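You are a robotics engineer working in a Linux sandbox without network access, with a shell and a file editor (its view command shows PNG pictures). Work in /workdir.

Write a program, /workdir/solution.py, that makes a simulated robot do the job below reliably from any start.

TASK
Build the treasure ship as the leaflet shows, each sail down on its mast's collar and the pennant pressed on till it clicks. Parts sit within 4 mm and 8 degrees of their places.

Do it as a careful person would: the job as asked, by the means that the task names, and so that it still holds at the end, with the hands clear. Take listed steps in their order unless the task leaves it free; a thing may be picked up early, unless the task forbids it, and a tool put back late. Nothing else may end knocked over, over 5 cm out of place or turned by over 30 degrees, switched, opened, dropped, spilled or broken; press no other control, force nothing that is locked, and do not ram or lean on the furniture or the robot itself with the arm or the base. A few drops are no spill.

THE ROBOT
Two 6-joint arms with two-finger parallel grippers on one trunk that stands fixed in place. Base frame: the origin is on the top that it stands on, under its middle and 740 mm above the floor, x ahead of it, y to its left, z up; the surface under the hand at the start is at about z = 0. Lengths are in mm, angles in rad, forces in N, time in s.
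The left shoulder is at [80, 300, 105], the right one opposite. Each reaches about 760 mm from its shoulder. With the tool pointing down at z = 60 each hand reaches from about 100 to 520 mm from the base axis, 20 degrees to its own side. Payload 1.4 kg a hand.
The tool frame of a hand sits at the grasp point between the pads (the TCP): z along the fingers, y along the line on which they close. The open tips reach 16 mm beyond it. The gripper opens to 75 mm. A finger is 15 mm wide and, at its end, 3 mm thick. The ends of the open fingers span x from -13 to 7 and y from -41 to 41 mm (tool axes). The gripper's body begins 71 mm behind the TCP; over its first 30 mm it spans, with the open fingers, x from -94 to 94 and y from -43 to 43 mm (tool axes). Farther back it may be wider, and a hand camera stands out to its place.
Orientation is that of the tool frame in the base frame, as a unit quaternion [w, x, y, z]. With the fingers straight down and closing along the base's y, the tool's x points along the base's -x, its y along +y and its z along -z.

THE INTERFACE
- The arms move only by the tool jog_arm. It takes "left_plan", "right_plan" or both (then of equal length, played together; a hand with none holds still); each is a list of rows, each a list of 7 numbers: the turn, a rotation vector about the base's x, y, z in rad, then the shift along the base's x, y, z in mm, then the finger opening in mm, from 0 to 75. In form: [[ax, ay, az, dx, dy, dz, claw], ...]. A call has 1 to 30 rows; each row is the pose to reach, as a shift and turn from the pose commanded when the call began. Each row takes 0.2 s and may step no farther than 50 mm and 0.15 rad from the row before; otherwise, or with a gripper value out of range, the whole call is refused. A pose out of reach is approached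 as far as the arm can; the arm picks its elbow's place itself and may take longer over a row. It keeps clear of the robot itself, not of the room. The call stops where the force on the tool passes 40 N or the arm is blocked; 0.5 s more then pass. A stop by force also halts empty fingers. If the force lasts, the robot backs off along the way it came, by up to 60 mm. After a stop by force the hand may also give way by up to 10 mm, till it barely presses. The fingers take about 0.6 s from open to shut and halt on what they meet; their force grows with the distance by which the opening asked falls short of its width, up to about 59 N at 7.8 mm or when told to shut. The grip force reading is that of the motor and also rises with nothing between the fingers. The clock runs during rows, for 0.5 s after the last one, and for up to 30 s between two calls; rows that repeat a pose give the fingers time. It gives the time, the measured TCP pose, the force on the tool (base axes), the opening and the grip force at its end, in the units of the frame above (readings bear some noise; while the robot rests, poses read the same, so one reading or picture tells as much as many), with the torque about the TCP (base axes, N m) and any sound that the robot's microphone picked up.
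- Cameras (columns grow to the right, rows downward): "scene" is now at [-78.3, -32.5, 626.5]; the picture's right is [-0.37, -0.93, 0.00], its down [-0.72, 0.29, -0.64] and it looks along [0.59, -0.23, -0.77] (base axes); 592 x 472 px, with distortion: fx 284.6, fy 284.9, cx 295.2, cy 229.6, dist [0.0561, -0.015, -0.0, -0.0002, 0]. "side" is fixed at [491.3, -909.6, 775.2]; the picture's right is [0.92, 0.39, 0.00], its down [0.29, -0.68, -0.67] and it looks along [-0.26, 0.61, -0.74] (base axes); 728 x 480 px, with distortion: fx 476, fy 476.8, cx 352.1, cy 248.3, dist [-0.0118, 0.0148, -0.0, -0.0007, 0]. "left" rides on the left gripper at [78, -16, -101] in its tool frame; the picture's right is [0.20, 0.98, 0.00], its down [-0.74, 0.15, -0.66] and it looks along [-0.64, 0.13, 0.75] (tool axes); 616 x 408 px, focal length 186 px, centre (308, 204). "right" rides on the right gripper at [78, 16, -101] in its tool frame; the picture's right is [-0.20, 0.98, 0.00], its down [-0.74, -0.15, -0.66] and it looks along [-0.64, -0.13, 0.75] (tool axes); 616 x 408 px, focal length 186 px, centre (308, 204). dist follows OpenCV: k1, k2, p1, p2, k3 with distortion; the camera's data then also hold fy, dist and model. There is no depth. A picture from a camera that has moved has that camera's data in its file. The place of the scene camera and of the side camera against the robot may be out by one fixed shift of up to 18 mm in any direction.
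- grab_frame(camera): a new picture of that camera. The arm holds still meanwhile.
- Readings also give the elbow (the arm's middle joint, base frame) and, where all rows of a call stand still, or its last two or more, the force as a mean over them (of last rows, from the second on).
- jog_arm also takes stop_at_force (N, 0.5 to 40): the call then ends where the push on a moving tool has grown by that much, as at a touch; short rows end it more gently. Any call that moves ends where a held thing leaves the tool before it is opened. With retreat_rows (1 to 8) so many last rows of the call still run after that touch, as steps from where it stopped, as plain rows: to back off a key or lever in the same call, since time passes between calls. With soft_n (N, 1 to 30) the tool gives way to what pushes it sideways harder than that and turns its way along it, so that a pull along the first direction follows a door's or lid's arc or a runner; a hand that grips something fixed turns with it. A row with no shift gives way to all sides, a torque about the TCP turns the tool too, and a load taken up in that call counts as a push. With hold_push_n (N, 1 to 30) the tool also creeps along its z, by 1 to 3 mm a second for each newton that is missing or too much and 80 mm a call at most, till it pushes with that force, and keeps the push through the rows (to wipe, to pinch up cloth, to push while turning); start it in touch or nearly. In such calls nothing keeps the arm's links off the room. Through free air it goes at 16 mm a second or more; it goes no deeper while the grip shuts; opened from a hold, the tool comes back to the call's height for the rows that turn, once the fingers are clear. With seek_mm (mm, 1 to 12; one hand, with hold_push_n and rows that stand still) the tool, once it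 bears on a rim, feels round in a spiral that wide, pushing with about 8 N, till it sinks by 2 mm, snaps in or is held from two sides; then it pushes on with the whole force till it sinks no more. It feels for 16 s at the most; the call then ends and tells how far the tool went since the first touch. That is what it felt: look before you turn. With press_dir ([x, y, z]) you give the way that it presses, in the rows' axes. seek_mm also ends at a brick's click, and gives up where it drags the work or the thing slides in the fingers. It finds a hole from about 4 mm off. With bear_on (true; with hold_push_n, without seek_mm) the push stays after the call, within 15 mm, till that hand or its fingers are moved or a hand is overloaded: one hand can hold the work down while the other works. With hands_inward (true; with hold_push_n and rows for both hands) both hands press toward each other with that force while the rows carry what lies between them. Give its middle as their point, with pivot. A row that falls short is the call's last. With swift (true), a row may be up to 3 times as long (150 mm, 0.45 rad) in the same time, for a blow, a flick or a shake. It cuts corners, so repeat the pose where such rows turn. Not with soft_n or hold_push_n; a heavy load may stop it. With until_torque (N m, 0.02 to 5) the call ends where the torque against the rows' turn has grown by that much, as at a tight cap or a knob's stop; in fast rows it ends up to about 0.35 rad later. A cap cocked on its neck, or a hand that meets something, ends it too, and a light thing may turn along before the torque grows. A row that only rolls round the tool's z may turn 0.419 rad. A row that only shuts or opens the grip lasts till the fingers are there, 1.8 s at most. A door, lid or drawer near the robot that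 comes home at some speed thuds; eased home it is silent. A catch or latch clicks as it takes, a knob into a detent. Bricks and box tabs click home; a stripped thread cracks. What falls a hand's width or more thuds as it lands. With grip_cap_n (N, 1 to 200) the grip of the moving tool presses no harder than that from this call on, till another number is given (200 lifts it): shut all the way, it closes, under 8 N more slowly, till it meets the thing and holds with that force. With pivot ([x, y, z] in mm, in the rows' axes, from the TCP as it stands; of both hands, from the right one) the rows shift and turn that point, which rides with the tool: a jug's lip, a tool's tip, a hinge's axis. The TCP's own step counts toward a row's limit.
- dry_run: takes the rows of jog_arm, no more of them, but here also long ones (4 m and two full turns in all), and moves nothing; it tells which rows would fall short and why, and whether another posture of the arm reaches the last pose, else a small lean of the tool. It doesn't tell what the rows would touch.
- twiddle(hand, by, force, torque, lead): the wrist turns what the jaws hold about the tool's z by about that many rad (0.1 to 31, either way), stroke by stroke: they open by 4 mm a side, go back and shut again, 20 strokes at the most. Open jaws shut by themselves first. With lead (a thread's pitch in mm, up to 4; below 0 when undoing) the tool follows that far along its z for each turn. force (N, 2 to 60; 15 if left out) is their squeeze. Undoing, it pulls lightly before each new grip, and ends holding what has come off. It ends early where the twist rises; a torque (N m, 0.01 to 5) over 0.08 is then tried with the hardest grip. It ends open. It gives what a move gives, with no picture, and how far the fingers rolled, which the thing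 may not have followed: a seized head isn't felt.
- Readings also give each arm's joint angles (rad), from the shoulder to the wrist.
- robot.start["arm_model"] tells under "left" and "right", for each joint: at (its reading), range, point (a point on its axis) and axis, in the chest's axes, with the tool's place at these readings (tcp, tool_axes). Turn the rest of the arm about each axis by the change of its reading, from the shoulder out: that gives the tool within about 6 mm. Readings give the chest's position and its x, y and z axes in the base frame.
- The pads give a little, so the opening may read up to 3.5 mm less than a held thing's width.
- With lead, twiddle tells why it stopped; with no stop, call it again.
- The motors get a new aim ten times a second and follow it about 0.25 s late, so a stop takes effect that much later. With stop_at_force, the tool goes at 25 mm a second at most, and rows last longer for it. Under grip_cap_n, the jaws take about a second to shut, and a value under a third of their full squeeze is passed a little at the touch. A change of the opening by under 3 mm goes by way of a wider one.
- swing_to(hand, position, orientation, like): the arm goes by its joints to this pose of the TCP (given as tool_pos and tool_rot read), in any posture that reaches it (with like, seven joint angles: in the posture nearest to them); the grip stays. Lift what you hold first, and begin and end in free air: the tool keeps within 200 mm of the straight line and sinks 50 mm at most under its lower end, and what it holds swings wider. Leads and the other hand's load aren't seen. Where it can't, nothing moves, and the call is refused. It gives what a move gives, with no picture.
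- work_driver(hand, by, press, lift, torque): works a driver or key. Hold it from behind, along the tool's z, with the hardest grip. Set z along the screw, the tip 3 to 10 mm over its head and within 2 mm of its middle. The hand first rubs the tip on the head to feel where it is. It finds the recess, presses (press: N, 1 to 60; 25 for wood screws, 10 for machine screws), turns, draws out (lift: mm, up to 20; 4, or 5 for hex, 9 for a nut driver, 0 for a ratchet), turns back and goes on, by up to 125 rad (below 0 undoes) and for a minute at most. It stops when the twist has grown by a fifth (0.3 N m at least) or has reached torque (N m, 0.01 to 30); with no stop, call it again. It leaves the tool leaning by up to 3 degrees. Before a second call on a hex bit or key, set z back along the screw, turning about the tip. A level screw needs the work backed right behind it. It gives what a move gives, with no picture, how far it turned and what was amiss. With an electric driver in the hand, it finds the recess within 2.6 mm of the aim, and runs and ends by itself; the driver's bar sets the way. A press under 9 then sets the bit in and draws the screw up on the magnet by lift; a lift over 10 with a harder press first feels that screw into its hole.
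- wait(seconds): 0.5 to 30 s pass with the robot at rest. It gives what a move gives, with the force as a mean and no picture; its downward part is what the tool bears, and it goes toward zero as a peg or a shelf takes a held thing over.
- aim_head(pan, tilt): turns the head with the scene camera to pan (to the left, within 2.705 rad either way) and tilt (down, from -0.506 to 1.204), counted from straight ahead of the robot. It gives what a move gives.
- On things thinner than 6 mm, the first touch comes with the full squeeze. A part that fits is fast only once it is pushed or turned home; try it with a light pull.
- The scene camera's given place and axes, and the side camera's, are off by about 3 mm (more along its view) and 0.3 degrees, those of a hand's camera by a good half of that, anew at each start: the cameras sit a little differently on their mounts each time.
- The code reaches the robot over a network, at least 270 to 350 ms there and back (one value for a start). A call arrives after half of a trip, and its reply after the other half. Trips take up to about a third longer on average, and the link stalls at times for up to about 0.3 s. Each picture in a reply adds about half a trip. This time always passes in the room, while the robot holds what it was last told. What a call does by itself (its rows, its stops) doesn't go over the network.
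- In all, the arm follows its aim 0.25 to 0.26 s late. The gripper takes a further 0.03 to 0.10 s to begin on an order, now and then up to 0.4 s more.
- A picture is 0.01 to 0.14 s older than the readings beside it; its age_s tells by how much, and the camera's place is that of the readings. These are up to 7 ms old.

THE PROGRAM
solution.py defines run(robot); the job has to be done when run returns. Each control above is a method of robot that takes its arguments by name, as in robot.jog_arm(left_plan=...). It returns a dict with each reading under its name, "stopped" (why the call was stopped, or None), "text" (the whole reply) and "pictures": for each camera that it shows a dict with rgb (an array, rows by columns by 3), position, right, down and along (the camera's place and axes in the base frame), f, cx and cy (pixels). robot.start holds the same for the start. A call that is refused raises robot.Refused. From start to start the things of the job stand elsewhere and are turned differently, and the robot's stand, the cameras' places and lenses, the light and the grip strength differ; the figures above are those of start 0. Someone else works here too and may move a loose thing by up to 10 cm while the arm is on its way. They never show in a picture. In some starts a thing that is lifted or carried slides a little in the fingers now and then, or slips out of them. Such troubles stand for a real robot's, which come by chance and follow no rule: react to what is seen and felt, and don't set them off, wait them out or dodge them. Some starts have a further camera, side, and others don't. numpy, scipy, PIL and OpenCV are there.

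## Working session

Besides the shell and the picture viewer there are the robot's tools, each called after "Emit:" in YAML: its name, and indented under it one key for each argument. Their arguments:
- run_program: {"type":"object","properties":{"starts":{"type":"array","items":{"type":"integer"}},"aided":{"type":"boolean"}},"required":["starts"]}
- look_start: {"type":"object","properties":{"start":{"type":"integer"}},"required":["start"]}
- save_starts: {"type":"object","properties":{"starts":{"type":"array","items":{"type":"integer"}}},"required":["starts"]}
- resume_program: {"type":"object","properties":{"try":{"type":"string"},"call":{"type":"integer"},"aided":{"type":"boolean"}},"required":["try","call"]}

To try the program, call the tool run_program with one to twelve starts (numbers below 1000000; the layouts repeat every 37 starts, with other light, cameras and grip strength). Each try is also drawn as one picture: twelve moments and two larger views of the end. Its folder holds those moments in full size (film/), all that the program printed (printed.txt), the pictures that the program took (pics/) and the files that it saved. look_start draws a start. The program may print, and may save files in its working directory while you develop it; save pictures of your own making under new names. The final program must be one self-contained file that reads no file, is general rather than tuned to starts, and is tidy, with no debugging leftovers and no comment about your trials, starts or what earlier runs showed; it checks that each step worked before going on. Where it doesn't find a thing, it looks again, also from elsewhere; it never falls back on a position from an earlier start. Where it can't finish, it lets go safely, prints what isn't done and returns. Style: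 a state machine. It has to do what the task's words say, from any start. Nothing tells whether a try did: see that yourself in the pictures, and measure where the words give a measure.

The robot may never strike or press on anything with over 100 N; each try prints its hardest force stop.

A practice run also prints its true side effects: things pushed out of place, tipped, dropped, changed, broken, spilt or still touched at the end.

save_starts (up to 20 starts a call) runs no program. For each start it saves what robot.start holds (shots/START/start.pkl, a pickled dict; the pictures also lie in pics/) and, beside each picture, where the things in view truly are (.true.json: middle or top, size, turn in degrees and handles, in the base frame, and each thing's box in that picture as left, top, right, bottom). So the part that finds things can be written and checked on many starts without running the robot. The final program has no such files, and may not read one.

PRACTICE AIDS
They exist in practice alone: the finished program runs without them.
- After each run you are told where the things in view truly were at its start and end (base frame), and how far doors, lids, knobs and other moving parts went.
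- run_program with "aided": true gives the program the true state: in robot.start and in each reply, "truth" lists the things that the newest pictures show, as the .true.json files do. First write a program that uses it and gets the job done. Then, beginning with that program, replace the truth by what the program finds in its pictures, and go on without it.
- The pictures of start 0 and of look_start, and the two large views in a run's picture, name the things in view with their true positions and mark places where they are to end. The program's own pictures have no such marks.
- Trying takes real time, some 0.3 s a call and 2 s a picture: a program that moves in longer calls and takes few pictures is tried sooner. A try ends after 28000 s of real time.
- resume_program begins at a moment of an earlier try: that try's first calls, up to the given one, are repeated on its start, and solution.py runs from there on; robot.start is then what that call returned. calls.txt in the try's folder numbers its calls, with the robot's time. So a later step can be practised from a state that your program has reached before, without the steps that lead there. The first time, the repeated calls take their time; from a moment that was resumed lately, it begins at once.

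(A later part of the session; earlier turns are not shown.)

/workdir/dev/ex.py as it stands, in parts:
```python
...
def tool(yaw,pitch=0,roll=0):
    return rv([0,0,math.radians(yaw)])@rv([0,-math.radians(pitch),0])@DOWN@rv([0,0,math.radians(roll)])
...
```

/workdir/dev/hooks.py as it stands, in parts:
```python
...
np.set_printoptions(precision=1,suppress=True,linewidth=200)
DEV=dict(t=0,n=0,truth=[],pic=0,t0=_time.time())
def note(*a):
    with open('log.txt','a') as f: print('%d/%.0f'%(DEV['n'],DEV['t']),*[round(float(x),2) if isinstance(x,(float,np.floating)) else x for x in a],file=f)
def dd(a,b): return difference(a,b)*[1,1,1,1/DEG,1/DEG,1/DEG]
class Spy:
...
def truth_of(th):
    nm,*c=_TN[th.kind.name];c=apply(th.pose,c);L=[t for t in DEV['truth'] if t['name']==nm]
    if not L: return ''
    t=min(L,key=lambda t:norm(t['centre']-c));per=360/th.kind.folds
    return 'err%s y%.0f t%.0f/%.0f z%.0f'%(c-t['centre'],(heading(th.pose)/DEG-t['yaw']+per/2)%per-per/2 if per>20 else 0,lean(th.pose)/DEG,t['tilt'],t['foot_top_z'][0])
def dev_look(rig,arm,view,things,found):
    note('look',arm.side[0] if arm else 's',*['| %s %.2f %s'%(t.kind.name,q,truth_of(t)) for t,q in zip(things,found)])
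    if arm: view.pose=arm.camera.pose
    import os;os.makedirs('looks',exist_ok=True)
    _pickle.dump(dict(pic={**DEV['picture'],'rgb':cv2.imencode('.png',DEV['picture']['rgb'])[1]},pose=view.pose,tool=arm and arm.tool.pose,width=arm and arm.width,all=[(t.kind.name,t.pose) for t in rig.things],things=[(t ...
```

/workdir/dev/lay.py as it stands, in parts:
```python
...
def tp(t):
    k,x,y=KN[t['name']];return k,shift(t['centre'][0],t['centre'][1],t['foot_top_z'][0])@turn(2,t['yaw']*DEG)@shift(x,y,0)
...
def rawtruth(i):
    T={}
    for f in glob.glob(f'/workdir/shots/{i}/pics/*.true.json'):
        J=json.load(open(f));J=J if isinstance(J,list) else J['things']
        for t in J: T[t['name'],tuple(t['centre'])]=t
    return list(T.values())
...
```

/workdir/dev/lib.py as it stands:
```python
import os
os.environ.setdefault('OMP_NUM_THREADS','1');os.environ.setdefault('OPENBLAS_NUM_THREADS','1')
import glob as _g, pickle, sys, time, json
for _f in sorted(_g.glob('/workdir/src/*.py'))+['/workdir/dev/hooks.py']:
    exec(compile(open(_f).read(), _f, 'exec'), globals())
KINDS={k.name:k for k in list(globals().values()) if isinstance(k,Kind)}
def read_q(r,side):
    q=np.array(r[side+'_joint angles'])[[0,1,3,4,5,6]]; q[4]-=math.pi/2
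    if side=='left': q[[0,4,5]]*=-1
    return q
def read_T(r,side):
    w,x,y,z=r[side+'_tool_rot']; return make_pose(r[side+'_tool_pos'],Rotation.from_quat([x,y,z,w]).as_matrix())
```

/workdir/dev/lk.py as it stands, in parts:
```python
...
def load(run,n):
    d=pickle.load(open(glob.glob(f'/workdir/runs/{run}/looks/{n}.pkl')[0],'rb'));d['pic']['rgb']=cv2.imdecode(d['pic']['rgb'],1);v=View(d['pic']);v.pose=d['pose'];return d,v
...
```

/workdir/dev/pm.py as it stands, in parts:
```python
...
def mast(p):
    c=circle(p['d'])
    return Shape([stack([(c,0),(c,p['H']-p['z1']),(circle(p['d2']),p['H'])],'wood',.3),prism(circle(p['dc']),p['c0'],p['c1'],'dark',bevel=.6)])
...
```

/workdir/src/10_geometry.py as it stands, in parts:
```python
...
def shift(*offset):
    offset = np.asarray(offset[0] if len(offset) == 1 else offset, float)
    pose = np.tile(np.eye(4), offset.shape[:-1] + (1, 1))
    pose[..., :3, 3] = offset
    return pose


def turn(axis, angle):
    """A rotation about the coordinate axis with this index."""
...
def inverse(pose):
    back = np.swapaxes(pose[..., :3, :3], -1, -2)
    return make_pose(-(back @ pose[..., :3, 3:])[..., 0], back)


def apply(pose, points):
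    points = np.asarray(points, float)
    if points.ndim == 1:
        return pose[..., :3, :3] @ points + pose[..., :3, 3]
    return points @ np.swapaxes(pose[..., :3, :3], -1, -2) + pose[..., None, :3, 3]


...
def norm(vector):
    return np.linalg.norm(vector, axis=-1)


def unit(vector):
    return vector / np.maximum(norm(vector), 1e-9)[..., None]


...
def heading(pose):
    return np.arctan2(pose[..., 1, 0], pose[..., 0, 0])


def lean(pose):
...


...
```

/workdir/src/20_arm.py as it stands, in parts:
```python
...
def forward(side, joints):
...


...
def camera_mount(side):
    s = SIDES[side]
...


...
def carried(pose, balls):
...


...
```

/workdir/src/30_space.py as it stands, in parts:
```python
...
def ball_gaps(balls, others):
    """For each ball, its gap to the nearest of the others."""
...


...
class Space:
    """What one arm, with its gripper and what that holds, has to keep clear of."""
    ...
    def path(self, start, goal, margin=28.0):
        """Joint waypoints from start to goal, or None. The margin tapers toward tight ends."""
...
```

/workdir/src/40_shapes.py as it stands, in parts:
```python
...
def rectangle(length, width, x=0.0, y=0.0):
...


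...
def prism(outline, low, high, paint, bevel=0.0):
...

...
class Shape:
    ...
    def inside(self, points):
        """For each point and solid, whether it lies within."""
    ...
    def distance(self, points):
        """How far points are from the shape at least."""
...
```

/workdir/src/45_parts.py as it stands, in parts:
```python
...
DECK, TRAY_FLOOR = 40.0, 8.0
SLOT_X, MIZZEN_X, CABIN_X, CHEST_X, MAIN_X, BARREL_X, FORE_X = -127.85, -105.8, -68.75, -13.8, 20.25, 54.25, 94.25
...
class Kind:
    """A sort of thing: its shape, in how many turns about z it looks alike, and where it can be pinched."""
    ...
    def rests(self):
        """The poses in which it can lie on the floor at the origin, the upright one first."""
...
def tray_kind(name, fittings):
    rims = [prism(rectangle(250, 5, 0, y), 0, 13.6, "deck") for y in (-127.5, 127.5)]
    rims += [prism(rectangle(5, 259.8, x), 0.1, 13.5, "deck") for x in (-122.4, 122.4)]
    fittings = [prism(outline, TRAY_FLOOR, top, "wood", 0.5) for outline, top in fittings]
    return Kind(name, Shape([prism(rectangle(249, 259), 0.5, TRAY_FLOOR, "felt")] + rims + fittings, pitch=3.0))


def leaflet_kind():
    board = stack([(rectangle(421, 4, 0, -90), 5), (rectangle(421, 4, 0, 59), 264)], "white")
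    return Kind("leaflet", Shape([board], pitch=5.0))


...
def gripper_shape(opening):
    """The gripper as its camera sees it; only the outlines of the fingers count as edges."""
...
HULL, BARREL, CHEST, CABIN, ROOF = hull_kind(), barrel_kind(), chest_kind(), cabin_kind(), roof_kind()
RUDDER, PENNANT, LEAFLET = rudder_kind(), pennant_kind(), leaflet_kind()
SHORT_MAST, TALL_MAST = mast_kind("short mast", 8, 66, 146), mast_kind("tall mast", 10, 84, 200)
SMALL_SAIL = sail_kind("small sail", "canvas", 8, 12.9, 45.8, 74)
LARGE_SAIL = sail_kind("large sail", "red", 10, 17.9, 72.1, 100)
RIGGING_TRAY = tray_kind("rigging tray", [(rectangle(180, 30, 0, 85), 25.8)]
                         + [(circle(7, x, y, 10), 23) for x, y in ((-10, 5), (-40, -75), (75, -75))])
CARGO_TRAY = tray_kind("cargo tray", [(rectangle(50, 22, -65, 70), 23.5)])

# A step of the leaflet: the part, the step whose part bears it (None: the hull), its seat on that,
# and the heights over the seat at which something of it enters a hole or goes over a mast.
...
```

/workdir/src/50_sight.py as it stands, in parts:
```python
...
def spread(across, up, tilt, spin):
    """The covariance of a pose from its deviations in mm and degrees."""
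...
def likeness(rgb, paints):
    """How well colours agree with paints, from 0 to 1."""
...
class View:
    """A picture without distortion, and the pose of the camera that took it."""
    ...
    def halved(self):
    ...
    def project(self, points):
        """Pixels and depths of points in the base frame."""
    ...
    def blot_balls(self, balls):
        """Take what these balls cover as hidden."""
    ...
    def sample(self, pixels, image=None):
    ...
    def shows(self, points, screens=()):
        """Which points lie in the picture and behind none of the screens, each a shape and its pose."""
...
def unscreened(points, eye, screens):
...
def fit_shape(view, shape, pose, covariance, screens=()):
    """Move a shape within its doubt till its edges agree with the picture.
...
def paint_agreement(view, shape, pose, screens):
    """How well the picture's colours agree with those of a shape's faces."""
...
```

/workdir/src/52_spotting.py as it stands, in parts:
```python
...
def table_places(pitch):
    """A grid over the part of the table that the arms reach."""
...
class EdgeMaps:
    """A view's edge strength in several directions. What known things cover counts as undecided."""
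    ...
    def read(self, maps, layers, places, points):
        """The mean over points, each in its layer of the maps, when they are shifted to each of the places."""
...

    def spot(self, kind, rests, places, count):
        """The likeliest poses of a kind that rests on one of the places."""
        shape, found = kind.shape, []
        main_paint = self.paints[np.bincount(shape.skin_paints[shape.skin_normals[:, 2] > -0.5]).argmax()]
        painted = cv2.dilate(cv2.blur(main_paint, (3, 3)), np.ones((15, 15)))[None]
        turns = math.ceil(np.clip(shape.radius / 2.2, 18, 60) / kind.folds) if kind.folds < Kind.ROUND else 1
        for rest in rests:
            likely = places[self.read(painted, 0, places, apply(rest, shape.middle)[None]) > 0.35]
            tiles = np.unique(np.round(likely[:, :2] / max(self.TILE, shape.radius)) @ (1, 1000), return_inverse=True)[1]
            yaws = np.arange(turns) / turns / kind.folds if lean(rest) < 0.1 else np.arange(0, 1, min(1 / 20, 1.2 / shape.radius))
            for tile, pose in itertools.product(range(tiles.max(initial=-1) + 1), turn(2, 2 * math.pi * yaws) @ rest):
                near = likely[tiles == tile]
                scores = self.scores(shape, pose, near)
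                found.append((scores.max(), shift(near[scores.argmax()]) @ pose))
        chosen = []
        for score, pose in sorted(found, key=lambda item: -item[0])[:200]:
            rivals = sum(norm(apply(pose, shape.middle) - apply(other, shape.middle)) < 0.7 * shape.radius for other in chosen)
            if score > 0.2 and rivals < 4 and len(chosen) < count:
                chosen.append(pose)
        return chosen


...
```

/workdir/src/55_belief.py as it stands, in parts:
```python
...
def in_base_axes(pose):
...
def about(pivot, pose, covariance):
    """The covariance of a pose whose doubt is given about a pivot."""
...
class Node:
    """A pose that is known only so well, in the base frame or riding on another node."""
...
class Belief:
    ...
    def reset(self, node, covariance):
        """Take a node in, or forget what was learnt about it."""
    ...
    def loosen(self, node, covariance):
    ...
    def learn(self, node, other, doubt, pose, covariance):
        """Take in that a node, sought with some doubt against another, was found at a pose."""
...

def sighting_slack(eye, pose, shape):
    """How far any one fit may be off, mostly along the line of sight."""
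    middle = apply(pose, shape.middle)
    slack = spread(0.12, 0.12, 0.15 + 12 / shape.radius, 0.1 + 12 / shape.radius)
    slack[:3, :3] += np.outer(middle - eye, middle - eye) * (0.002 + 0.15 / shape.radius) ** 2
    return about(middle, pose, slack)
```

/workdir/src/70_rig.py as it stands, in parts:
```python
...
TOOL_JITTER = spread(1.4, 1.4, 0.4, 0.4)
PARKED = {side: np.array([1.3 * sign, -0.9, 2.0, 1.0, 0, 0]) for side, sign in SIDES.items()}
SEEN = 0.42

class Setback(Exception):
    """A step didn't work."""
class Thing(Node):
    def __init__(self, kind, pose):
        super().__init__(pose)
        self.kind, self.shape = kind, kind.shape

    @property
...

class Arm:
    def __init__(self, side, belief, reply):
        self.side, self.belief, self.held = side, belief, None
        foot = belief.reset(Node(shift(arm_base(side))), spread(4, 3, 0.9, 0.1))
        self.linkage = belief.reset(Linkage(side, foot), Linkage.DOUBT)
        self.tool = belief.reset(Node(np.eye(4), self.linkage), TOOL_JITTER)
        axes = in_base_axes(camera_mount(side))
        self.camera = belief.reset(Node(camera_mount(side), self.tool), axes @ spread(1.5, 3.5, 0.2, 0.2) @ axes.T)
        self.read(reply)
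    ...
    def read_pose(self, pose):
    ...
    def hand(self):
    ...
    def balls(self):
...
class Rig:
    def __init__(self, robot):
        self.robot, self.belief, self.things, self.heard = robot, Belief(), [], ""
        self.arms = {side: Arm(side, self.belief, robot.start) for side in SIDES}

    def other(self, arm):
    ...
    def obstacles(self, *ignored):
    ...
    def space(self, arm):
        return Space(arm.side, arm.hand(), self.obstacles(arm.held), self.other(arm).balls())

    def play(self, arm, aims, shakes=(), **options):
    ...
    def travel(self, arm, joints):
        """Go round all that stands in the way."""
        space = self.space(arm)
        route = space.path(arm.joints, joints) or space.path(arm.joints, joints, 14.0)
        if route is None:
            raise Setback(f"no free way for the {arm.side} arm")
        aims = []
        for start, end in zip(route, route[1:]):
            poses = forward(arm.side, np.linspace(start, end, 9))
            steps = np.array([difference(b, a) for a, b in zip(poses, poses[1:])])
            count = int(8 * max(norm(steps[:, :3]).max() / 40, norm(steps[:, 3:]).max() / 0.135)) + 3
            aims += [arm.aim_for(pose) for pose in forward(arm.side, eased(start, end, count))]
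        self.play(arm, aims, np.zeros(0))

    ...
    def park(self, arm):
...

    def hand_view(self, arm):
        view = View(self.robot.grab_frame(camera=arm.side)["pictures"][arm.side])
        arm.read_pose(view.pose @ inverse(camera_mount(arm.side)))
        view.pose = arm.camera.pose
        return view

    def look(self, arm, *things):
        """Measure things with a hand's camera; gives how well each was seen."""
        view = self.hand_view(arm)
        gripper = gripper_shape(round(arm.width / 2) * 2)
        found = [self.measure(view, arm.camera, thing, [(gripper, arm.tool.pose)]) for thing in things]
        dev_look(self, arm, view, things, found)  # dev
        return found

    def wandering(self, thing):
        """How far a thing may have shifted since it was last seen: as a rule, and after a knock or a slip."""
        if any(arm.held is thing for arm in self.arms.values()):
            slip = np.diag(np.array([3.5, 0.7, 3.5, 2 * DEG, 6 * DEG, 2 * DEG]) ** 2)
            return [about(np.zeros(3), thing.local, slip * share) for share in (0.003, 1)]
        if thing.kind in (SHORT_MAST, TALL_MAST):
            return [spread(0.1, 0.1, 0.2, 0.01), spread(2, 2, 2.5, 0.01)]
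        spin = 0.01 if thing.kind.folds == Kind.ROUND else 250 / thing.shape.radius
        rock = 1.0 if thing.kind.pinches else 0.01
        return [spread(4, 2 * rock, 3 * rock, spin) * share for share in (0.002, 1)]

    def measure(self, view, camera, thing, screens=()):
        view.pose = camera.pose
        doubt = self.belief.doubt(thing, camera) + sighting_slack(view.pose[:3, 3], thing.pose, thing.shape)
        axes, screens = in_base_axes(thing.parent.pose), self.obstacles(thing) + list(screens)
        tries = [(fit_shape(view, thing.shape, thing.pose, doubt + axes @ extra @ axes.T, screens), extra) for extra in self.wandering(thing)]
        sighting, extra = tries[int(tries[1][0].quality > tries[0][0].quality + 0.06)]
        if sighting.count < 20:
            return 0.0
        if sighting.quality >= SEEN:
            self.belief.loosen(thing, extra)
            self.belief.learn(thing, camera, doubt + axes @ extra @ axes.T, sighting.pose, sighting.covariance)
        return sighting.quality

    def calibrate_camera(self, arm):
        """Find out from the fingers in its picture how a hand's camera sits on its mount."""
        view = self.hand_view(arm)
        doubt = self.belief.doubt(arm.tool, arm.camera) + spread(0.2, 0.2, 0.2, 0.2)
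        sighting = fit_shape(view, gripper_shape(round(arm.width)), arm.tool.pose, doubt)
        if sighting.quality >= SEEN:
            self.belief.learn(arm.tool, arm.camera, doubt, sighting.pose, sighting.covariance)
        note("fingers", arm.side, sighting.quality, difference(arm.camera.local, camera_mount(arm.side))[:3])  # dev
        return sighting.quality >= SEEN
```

View /workdir/tmp/a.png

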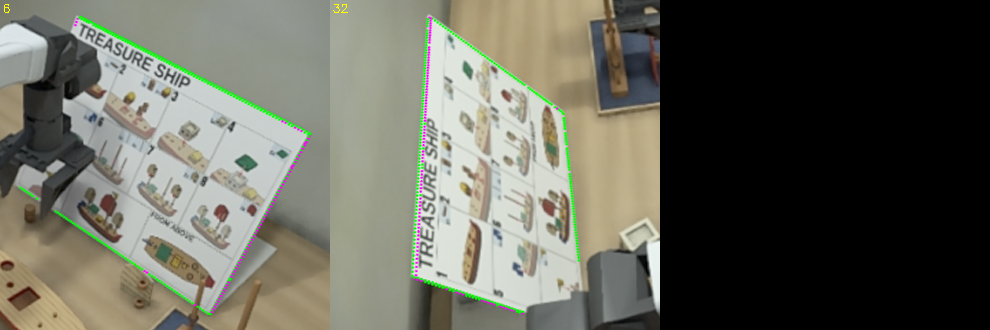

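```bash
cd /workdir; cp -r src old/src_a; python - <<'E'
p='src/45_parts.py';s=open(p).read()
s=s.replace("(rectangle(421, 4, 0, -90), 5), (rectangle(421, 4, 0, 59), 264)","(rectangle(421, 4, 0, -95), 6), (rectangle(421, 4, 0, 54), 265)")
s=s.replace('''    return Kind(name, Shape([prism(rectangle(249, 259), 0.5, TRAY_FLOOR, "felt")] + rims + fittings, pitch=3.0))''',
'''    return Kind(name, Shape([prism(rectangle(249, 259), 0.5, TRAY_FLOOR, "felt")] + rims + fittings, pitch=3.0), 1 if fittings else 4)''')
s=s[:s.index('# A step of the leaflet')].rstrip()+'''
BARE_TRAY = tray_kind("tray", [])
MASTS, SAILS = (SHORT_MAST, TALL_MAST), (SMALL_SAIL, LARGE_SAIL)

# A step of the leaflet: the part, the step whose part bears it (None: the hull), its seat on that, the height
# over the seat from which it goes straight down, and the heights at which it enters a hole or goes over a mast.
Step = namedtuple("Step", "name kind bearer seat clear entries")
STEPS = (Step("port barrel", BARREL, None, (BARREL_X, 20, DECK - 10), 10, (10,)),
         Step("starboard barrel", BARREL, None, (BARREL_X, -20, DECK - 10), 10, (10,)),
         Step("chest", CHEST, None, (CHEST_X, 0, DECK - 10), 10, (10,)),
         Step("cabin", CABIN, None, (CABIN_X, 0, DECK), 8, (7.5,)),
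         Step("roof", ROOF, "cabin", (0, 0, 20.5), 8, (7,)),
         Step("rudder", RUDDER, None, (SLOT_X, 0, DECK - 34), 34, (18,)),
         Step("aft mast", SHORT_MAST, None, (MIZZEN_X, 0, DECK - 24), 24, (24,)),
         Step("tall mast", TALL_MAST, None, (MAIN_X, 0, DECK - 24), 24, (24,)),
         Step("fore mast", SHORT_MAST, None, (FORE_X, 0, DECK - 24), 24, (24,)),
         Step("aft sail", SMALL_SAIL, "aft mast", (0, 0, 66), 80, (80, 34)),
         Step("fore sail", SMALL_SAIL, "fore mast", (0, 0, 66), 80, (80, 34)),
         Step("large sail", LARGE_SAIL, "tall mast", (0, 0, 84), 116, (116, 54)),
         Step("pennant", PENNANT, "tall mast", (0, 0, 189.5), 10.5, (10.5,)))
'''
open(p,'w').write(s)

p='src/70_rig.py';s=open(p).read()
s=s.replace("np.array([1.3 * sign, -0.9, 2.0, 1.0, 0, 0])","np.array([1.5 * sign, -0.1, 1.3, 1.3, 0, 0])")
s=s.replace('''    def __init__(self, kind, pose):
        super().__init__(pose)
        self.kind, self.shape = kind, kind.shape
''','''    """A part or a fixture. Its play is how far a knock or a slip may move it between two looks."""

    def __init__(self, kind):
        super().__init__(np.eye(4))
        self.kind, self.shape, self.play = kind, kind.shape, np.zeros((6, 6))
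''')
s=s.replace('''class Arm:''','''def resting_doubt(kind, pose, up, tilt):
    """The doubt of a thing that may slide and turn where it rests; only parts may also rise and lean."""
    spin = 0.01 if kind.folds == Kind.ROUND and lean(pose) < 0.3 else 250 / kind.shape.radius
    rock = 1.0 if kind.pinches else 0.01
    foot = np.r_[apply(pose, kind.shape.middle)[:2], apply(pose, kind.shape.corners)[:, 2].min()]
    return about(foot, pose, spread(4, up * rock, tilt * rock, spin))


class Arm:''')
s=s.replace('''self.robot, self.belief, self.things, self.heard = robot, Belief(), [], ""''','''self.robot, self.belief, self.heard = robot, Belief(), ""
        self.things, self.unexplored = [], []''')
s=s.replace('''        return Space(arm.side, arm.hand(), self.obstacles(arm.held), self.other(arm).balls())
''','''        return Space(arm.side, arm.hand(), self.obstacles(arm.held) + self.unexplored, self.other(arm).balls() + (0, 0, 0, 15))

    def note_resting(self, thing, pose):
        """Take a thing as resting at about this pose."""
        thing.local, thing.parent, thing.play = pose, World, resting_doubt(thing.kind, pose, 1.0, 3.5)
        self.belief.reset(thing, resting_doubt(thing.kind, pose, 0.25, 0.8))
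        if thing not in self.things:
            self.things.append(thing)
''')
s=s.replace('''            raise Setback(f"no free way for the {arm.side} arm")
        aims = []
''','''            raise Setback(f"no free way for the {arm.side} arm")
        self.follow(arm, route)

    def follow(self, arm, route):
        aims = []
''')
a=s.index('    def hand_view');b=s.index('    def calibrate_camera')
s=s[:a]+'''    def hand_view(self, arm):
        view = View(self.robot.grab_frame(camera=arm.side)["pictures"][arm.side])
        arm.read_pose(view.pose @ inverse(camera_mount(arm.side)))
        view.pose = arm.camera.pose
        return view

    def screens(self, *ignored):
        """All that may hide something from a camera."""
        return self.obstacles(*ignored) + [(gripper_shape(round(arm.width / 2) * 2), arm.tool.pose) for arm in self.arms.values()]

    def look(self, arm, *things, view=None):
        """Measure the landmarks near a hand's camera, then these things; gives how well each of them was seen."""
        view = view or self.hand_view(arm)
        near = [thing for thing in self.things if thing.kind in (HULL, RIGGING_TRAY, CARGO_TRAY)
                and norm((thing.middle - view.pose[:3, 3])[:2]) < 150 + view.pose[2, 3]]
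        found = {thing: self.measure(view, arm.camera, thing) for thing in dict.fromkeys(near + list(things))}
        dev_look(self, arm, view, found)  # dev
        return [found[thing] for thing in things]

    def measure(self, view, camera, thing):
        """Fit a thing to a view and learn from it. Gives the quality of the fit, or nan where too little shows."""
        view.pose, screens = camera.pose, self.screens(thing)
        doubt = self.belief.doubt(thing, camera) + sighting_slack(view.pose[:3, 3], thing.pose, thing.shape, thing.parent is camera.parent)
        axes, chosen = in_base_axes(thing.parent.pose), None
        for share in (0.003, 1.0, 6.0):
            wider = doubt + share * axes @ thing.play @ axes.T
            sighting = fit_shape(view, thing.shape, thing.pose, wider, screens)
            if chosen is None or sighting.quality > chosen[0].quality + 0.07:
                chosen = sighting, share, wider
            if sighting.count == 0 or sighting.quality > (0.8 if share < 1 and thing.kind.pinches else 0.62):
                break
        sighting, share, wider = chosen
        if sighting.count < (20 if thing.kind.pinches else 90):
            return math.nan
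        if sighting.quality >= SEEN + 0.015 * share:
            self.belief.loosen(thing, share * thing.play)
            self.belief.learn(thing, camera, wider, sighting.pose, sighting.covariance)
        DEV['share'][thing] = share  # dev
        return sighting.quality - 0.015 * share

'''+s[b:]
s=s.replace("SEEN = 0.42","SEEN = 0.45")
open(p,'w').write(s)

p='src/55_belief.py';s=open(p).read()
s=s[:s.index('def sighting_slack')]+'''def sighting_slack(eye, pose, shape, in_hand):
    """How far one fit may be off, mostly along the line of sight. Of a thing in the hand, every picture errs alike."""
    middle = apply(pose, shape.middle)
    slack = spread(0.12, 0.12, 0.15 + 12 / shape.radius, 0.1 + 12 / shape.radius)
    slack[:3, :3] += np.outer(middle - eye, middle - eye) * (0.02 if in_hand else 0.002 + 0.2 / np.median(shape.high - shape.low)) ** 2
    return about(middle, pose, slack)
'''
open(p,'w').write(s)

p='dev/hooks.py';s=open(p).read()
s=s.replace("DEV=dict(t=0,","DEV=dict(share={},t=0,")
s=s.replace('''def dev_look(rig,arm,view,things,found):
    note('look',arm.side[0] if arm else 's',*['| %s %.2f %s'%(t.kind.name,q,truth_of(t)) for t,q in zip(things,found)])''','''def dev_look(rig,arm,view,found):
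    things,found=list(found),list(found.values())
    note('look',arm.side[0] if arm else 's',*['| %s %.2f%s %s'%(t.kind.name,q,{1.:'*',6.:'**'}.get(DEV['share'].pop(t,0),''),truth_of(t) if 'tray' not in t.kind.name else '') for t,q in zip(things,found) if q==q or t.kind.pinches])''')
s=s.replace("return 'err%s y%.0f t%.0f/%.0f z%.0f'%(c-t['centre'],","return 'e%.1f,%.1f,%.1f y%.0f t%.0f/%.0f z%.0f'%(*(c-t['centre']),")
s=s.replace("pose=view.pose,tool","truth=DEV['truth'],pose=view.pose,tool")
open(p,'w').write(s)
E
cat > src/75_survey.py <<'E'
# --------------------------------------------------------------------------
# Finding things: the big ones with the scene camera, the parts with the hands' cameras.
# --------------------------------------------------------------------------

Suspect = namedtuple("Suspect", "score kind pose eye")


@functools.lru_cache(maxsize=None)
def viewpoints(side):
    """Postures all over the table in which the hand's camera looks down, and the camera's poses."""
    joints = np.random.default_rng(0).uniform((-1.8, -0.8, 0.5, 0.2, -0.7, -1.9), (1.8, 1.3, 2.6, 1.4, 0.7, 1.9), (14000, 6))
    tools = forward(side, joints)
    cameras, (x, y, z) = tools @ camera_mount(side), tools[:, :3, 3].T
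    good = (cameras[:, 2, 2] < -0.3) & (tools[:, 2, 2] < -0.4) & (z > 50) & (z < 380) & (x > 40) & (x < 620) & (np.abs(y) < 680)
    return joints[good], cameras[good]


def point_camera(rig, points, weights, near, ignored=(), used=(), above=0.0):
    """Bring the camera to where it best sees some points, each from so near, and not from where it has been."""
    best = 0.0, None, None
    centre = np.average(points, axis=0, weights=weights)
    for arm in rig.arms.values():
        if arm.held:
            continue
        joints, cameras = viewpoints(arm.side)
        x, y, z = np.moveaxis(apply(inverse(cameras), points).astype(np.float32), -1, 0)
        framed = (np.abs(x) < 1.4 * z) & (y > -0.95 * z) & (y < np.minimum(np.maximum(np.abs(x) - 0.55 * z, -0.1 * z), 0.3 * z))
        worth = framed * np.clip(3 - 2 * np.sqrt(x * x + y * y + z * z) / near, 0, 1) * weights
        ease = 1 / (1 + norm((joints - arm.joints) * JOINT_WEIGHTS) / 2500)
        for eye in used:
            ease *= np.clip(norm(unit(cameras[:, :3, 3] - centre) - unit(eye - centre)) / 0.5, 0.1, 1)
        order = np.argsort(-worth.sum(1) * ease)[:700]
        order = order[(carried(forward(arm.side, joints[order]), arm.hand()) @ (0, 0, 1, -1)).min(1) > above]
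        space = rig.space(arm)
        free = (i for batch in np.array_split(order, 14) if len(batch) for i in batch[space.gap(joints[batch]) > 22])
        for i in itertools.islice(free, 12):
            value = worth[i] @ unscreened(points, cameras[i, :3, 3], rig.obstacles(*ignored)) * ease[i]
            best = max(best, (value, arm, joints[i]), key=lambda choice: choice[0])
    _, arm, joints = best
    if arm is None:
        raise Setback("no camera gets a view")
    rig.park(rig.other(arm))
    rig.travel(arm, joints)
    return arm


def sighting_of(view, kind, pose, doubt, screens):
    """The best fit near a pose, and how much speaks for it in edges and colour."""
    sighting = fit_shape(view, kind.shape, pose, doubt, screens)
    return sighting, sighting.quality * math.sqrt(paint_agreement(view, kind.shape, sighting.pose, screens))


def find_fixtures(rig):
    """Find the hull, the trays and the leaflet; the head turns on till they are all seen."""
    camera, wide = Node(np.eye(4)), spread(10, 10, 0.4, 4)
    for pan, tilt in ((0, 0.9), (-0.45, 0.9), (0.45, 0.9), (0, 0.7)):
        missing = {HULL, LEAFLET, RIGGING_TRAY, CARGO_TRAY} - {thing.kind for thing in rig.things}
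        if not missing:
            return
        rig.robot.aim_head(pan=pan, tilt=tilt)
        view = View(rig.robot.grab_frame(camera="scene")["pictures"]["scene"])
        view.blot_balls(np.vstack([arm.balls() for arm in rig.arms.values()]))
        camera.local = view.pose
        rig.belief.reset(camera, spread(9, 9, 0.3, 0.3))
        maps, places = EdgeMaps(view.halved(), rig.obstacles()), table_places(9)
        found = [(*sighting_of(view, kind, pose, wide, [])[::-1], kind)
                 for kind in (HULL, LEAFLET) if kind in missing for pose in maps.spot(kind, [np.eye(4)], places, 4, 4)]
        for bare, quarter in itertools.product(maps.spot(BARE_TRAY, [np.eye(4)], places, 2, 1), BARE_TRAY.symmetries):
            pose = fit_shape(view, BARE_TRAY.shape, bare @ quarter, wide).pose
            for kind in (RIGGING_TRAY, CARGO_TRAY):
                sighting, score = sighting_of(view, kind, pose, spread(1, 1, 0.1, 0.2), [])
                fittings = apply(pose, kind.shape.points[kind.shape.points[:, 2] > 15])
                wooden = likeness(view.sample(view.project(fittings)[0]), np.array(PAINT["wood"]))
                found.append((score + 0.0006 * ((wooden - 0.3) * view.shows(fittings)).sum(), sighting, kind))
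        seen = {}  # dev
        for score, sighting, kind in sorted(found, key=lambda item: -item[0]):
            pose = shift(*sighting.pose[:2, 3], 0) @ turn(2, heading(sighting.pose))
            if score > 0.48 and all(thing.kind is not kind and norm(thing.pose[:3, 3] - pose[:3, 3]) > 100 for thing in rig.things):
                rig.note_resting(Thing(kind), pose)
                rig.belief.loosen(rig.things[-1], spread(8, 0, 0, 0))
                rig.measure(view, camera, rig.things[-1])
                seen[rig.things[-1]] = score  # dev
        dev_look(rig, None, view, seen)  # dev


def floor_heights(rig, places):
    """The height of the table, tray or deck at each place."""
    heights = np.zeros(len(places))
    for thing in rig.things:
        level = {HULL: DECK, RIGGING_TRAY: TRAY_FLOOR, CARGO_TRAY: TRAY_FLOOR}.get(thing.kind)
        if level:
            near = np.flatnonzero(norm(places[:, :2] - thing.middle[:2]) < thing.shape.radius)
            over = thing.shape.inside(apply(inverse(thing.pose), places[near] * (1, 1, 0) + (0, 0, level - 2))).any(1)
            heights[near[over]] = level
    return heights


class Search:
    """A look over the table for missing parts. A part counts as found once it is seen from two sides."""

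    RANGE = 390.0

    def __init__(self, rig, missing, fallen, around=None):
        self.rig, self.missing, self.fallen, self.suspects = rig, missing, fallen, []
        self.places, self.cells = (grid + np.outer(floor_heights(rig, grid), Z) for grid in (table_places(3), table_places(36)))
        self.cells = self.cells + 15 * Z
        self.unseen = unscreened(self.cells, np.array([150.0, 0, 900]), rig.obstacles()) * 1.0
        self.unseen *= ball_gaps(np.insert(self.cells, 3, 0, axis=1), FIXED_BALLS) > 0
        if not fallen:
            self.places = self.places[self.places[:, 2] < DECK]
        if around is not None:
            self.places = self.places[norm(self.places[:, :2] - around[:2]) < 230]
            self.unseen *= np.exp(-0.5 * (norm(self.cells[:, :2] - around[:2]) / 90) ** 2)
        self.unseen /= self.unseen.sum()

    def run(self, most_views):
        for _ in range(most_views):
            self.suspects = sorted((s for s in self.suspects if self.is_wanted(s)), key=lambda s: -s.score)
            left = self.unseen.sum()
            if not self.missing or (left < 0.12 and not self.suspects):
                return
            aimed = self.suspects.pop(0) if self.suspects and self.suspects[0].score > 0.36 + 0.6 * left else None
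            try:
                if aimed:
                    points = apply(aimed.pose, aimed.kind.shape.skin[::20])
                    arm = point_camera(self.rig, points, np.ones(len(points)), 240, used=[aimed.eye], above=100)
                else:
                    arm = point_camera(self.rig, self.cells, self.unseen, 290, above=100)
            except Setback as setback:
                note("search:", setback)  # dev
                continue
            self.take_in(arm, aimed)

    def is_wanted(self, suspect):
        core = apply(suspect.pose, suspect.kind.shape.skin[::8])
        taken = any((thing.shape.distance(apply(inverse(thing.pose), core)) < (3 if thing.kind.pinches else -3)).mean() > 0.35
                    for thing in self.rig.things)
        return not taken and any(thing.kind is suspect.kind for thing in self.missing)

    def judge(self, view, camera, kind, pose):
        doubt = resting_doubt(kind, pose, 1.0, 3.0) + self.rig.belief.doubt(World, camera, pose[:3, 3])
        sighting, score = sighting_of(view, kind, pose, doubt, self.rig.screens())
        shown = view.shows(apply(sighting.pose, kind.shape.skin[::4]), self.rig.screens()).mean()
        return score * min(1.0, shown / 0.6) * (sighting.count >= 20)

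    def take_in(self, arm, aimed):
        rig, view = self.rig, self.rig.hand_view(arm)
        view.blot_balls(np.vstack([FIXED_BALLS, rig.other(arm).balls()]))
        eye = view.pose[:3, 3]
        rig.look(arm, *(thing for thing in rig.things if thing.kind is HULL), view=view)
        for suspect in [aimed] * bool(aimed) + self.suspects:
            middle = apply(suspect.pose, suspect.kind.shape.middle)
            fresh = norm(middle - eye) < self.RANGE and norm(unit(middle - eye) - unit(middle - suspect.eye)) > 0.3
            if (fresh or suspect is aimed) and self.is_wanted(suspect):
                score = self.judge(view, arm.camera, suspect.kind, suspect.pose)
                dev_suspect("again", suspect, score)  # dev
                if score > 0.5 and score + suspect.score > 1.14:
                    thing = next(thing for thing in self.missing if thing.kind is suspect.kind)
                    self.missing.remove(thing)
                    rig.note_resting(thing, suspect.pose)
                    rig.measure(view, arm.camera, thing)
                    note("found", thing.kind.name, truth_of(thing))  # dev
        maps = EdgeMaps(view, [screen for screen in rig.screens() if not (self.fallen and screen[0] is HULL.shape)])
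        places = self.places[norm(self.places - eye) < self.RANGE]
        places = places[maps.read(maps.open[None], 0, places, 15 * Z[None]) > 0]
        for kind in dict.fromkeys(thing.kind for thing in self.missing):
            poses = maps.spot(kind, kind.rests if self.fallen else kind.rests[:1], places, *((10, 5) if self.fallen else (5, 2)))
            suspects = [Suspect(self.judge(view, arm.camera, kind, pose), kind, pose, eye) for pose in poses]
            self.suspects += [suspect for suspect in suspects if suspect.score > 0.45]
            for suspect in suspects: dev_suspect("spot", suspect, None)  # dev
        self.unseen *= 1 - 0.9 * view.shows(self.cells, rig.screens()) * np.clip((self.RANGE + 20 - norm(self.cells - eye)) / 100, 0, 1)


def survey(rig):
    """Find all things at the start; gives the parts that weren't found."""
    for arm in rig.arms.values():
        raised = np.r_[arm.joints[0], PARKED[arm.side][1:5], arm.joints[5]]
        rig.calibrate_camera(arm)
        rig.follow(arm, [arm.joints, raised, PARKED[arm.side]])
        rig.calibrate_camera(arm)
    find_fixtures(rig)
    parts = [Thing(step.kind) for step in STEPS]
    hull = next((thing for thing in rig.things if thing.kind is HULL), None)
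    if hull is None:
        return parts
    racks = [thing.pose for thing in rig.things if thing.kind is RIGGING_TRAY]
    rig.unexplored = [(Shape([prism(rectangle(800, 1800, 400), 0, 85 if racks else 210, "any")], pitch=500), np.eye(4))]
    rig.unexplored += [(Shape([prism(rectangle(190, 110, 0, 50), 0, 215, "any")], pitch=500), pose) for pose in racks]
    Search(rig, parts, fallen=False).run(32)
    if parts:
        Search(rig, parts, fallen=True).run(26)
    rig.unexplored = []
    return parts
E
python - <<'E'
p='/workdir/src/52_spotting.py';s=open(p).read()
s=s.replace('''def spot(self, kind, rests, places, count):
        """The likeliest poses of a kind that rests on one of the places."""''','''def spot(self, kind, rests, places, count, alike):
        """The likeliest poses of a kind that rests on one of the places; at most so many alike in place."""''').replace("rivals < 4","rivals < alike")
open(p,'w').write(s)
E
cat >> dev/hooks.py <<'E'
def dev_suspect(tag,s,score):
    th=Thing(s.kind);th.local=s.pose
    if s.score>.4 and (score is None or score>0):
        with open('suspects.txt','a') as f: print(DEV['n'],tag,s.kind.name,'|%.2f %.2f|'%(s.score,score or 0),th.middle.round(),truth_of(th),file=f)
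E
cat > solution.py <<'E'
import sys; sys.path.insert(0,'/workdir/dev')
from lib import *
def run(robot):
    robot=Spy(robot);rig=Rig(robot);left=survey(rig)
    pickle.dump([(t.kind.name,t.pose) for t in rig.things],open('found.pkl','wb'))
    print([t.kind.name for t in left],DEV['n'],round(time.time()-DEV['t0']),round(time.process_time()))
E
cat > tmp/fix.py <<'E'
import sys; sys.path.insert(0,'/workdir/dev')
from lay import *
os.chdir('/workdir/tmp')
class R:
    def aim_head(s,**k):
        s.n+=1
        if s.n>1: raise Setback
    def grab_frame(s,camera): DEV['picture']=s.start['pictures'][camera];return s.start
for i in map(int,sys.argv[1:]):
    r=R();r.n=0;r.start=pickle.load(open(f'/workdir/shots/{i}/start.pkl','rb'));rig=Rig(r);T=dict(tp(t) for t in rawtruth(i));t0=time.time()
    try: find_fixtures(rig)
    except Setback: pass
    o=['%s%s'%(t.kind.name[0],dd(t.pose,T[t.kind])[[0,1,5]].round().astype(int) if t.kind in T else '?') for t in rig.things];t1=time.time()
    for a in rig.arms.values(): rig.calibrate_camera(a);o+=['%.2f'%q for q in rig.look(a,*[t for t in rig.things if t.kind is not LEAFLET])]
    print(i,*o,'%.1fs %.1fs'%(t1-t0,time.time()-t1))
s=Search(rig,[Thing(s.kind) for s in STEPS],False);t0=time.time();s.take_in(rig.arms['left'],None);print(time.time()-t0,[(a.kind.name,round(a.score,2)) for a in s.suspects])
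rig.travel=rig.park=lambda *a:0
for _ in range(2): t0=time.time();point_camera(rig,s.cells,s.unseen,290,above=100);print(time.time()-t0)
E
python tmp/fix.py 0 3 8 11 18 25 29 32
```

```text
0 l? c[1 2 0] h[0 0 0] 0.75 nan nan 0.64 14.0s 0.2s
3 l? r[ 1 -6  0] h[ 2 -5  0] c[ 3 -3  0] nan nan 0.84 0.64 0.70 nan 13.2s 0.3s
8 l? c[ 1 -3  1] h[ 2 -2  0] r[ 3 -4  0] 0.80 0.63 nan nan 0.85 0.77 12.6s 0.2s
11 l? r[-8  2  0] h[-8  5  1] c[-13   7   0] nan 0.82 0.82 0.59 nan nan 12.4s 0.4s
18 l? h[-3 -4  0] c[-4 -3  0] r[-4 -5  0] nan 0.79 nan 0.75 nan 0.75 14.5s 0.2s
25 l? h[-3  8  0] c[-2 11  0] r[-5  7  0] nan 0.79 nan nan nan 0.64 12.5s 0.3s
29 l? c[5 3 0] h[6 1 0] r[7 2 0] 0.80 nan nan nan 0.70 0.74 12.8s 0.3s
32 l[ 6 13  0] h[ 3 12  0] c[ 2 14  0] r[ 3 12  0] nan 0.84 nan 0.66 nan 0.71 14.2s 0.3s
6.272490501403809 [('cabin', np.float64(0.78)), ('cabin', np.float64(0.78))]
0.27489423751831055
0.19695711135864258
```

```bash
cd /workdir; cat >> tmp/fix.py <<'E'
import resource;print(resource.getrusage(0).ru_maxrss/1000)
import cProfile,pstats
cProfile.run("s.take_in(rig.arms['left'],None)",'p.prof');pstats.Stats('p.prof').sort_stats('tottime').print_stats(9)
E
python tmp/fix.py 32 | cut -c1-150; free -m; cat /sys/fs/cgroup/memory.max
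```

```text
32 l[ 6 13  0] h[ 3 12  0] c[ 2 14  0] r[ 3 12  0] nan 0.84 nan 0.66 nan 0.71 11.9s 0.2s
4.542492628097534 [('cabin', np.float64(0.78)), ('cabin', np.float64(0.78))]
0.2736690044403076
0.19217681884765625
256.952
Tue Dec 22 15:29:08 2026    p.prof

         1604666 function calls (1596426 primitive calls) in 6.111 seconds

   Ordered by: internal time
   List reduced from 413 to 9 due to restriction <9>

   ncalls  tottime  percall  cumtime  percall filename:lineno(function)
    70505    1.038    0.000    1.038    0.000 {method 'reduce' of 'numpy.ufunc' objects}
     5377    1.006    0.000    1.655    0.000 /workdir/src/52_spotting.py:31(read)
     2825    0.486    0.000    1.906    0.001 /workdir/src/40_shapes.py:142(edges_seen_from)
     3359    0.389    0.000    0.643    0.000 /workdir/src/40_shapes.py:132(hides)
     6718    0.222    0.000    0.222    0.000 {method 'reduceat' of 'numpy.ufunc' objects}
     2683    0.187    0.000    4.150    0.002 /workdir/src/52_spotting.py:40(scores)
    26854    0.158    0.000    0.191    0.000 /workdir/src/10_geometry.py:50(apply)
    16131    0.130    0.000    0.324    0.000 /workdir/src/52_spotting.py:37(<genexpr>)
       10    0.123    0.012    4.420    0.442 /workdir/src/52_spotting.py:53(spot)


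               total        used        free      shared  buff/cache   available
Mem:            3984         342        3582          13         284        3641
Swap:              0           0           0cat: /sys/fs/cgroup/memory.max: No such file or directory
```

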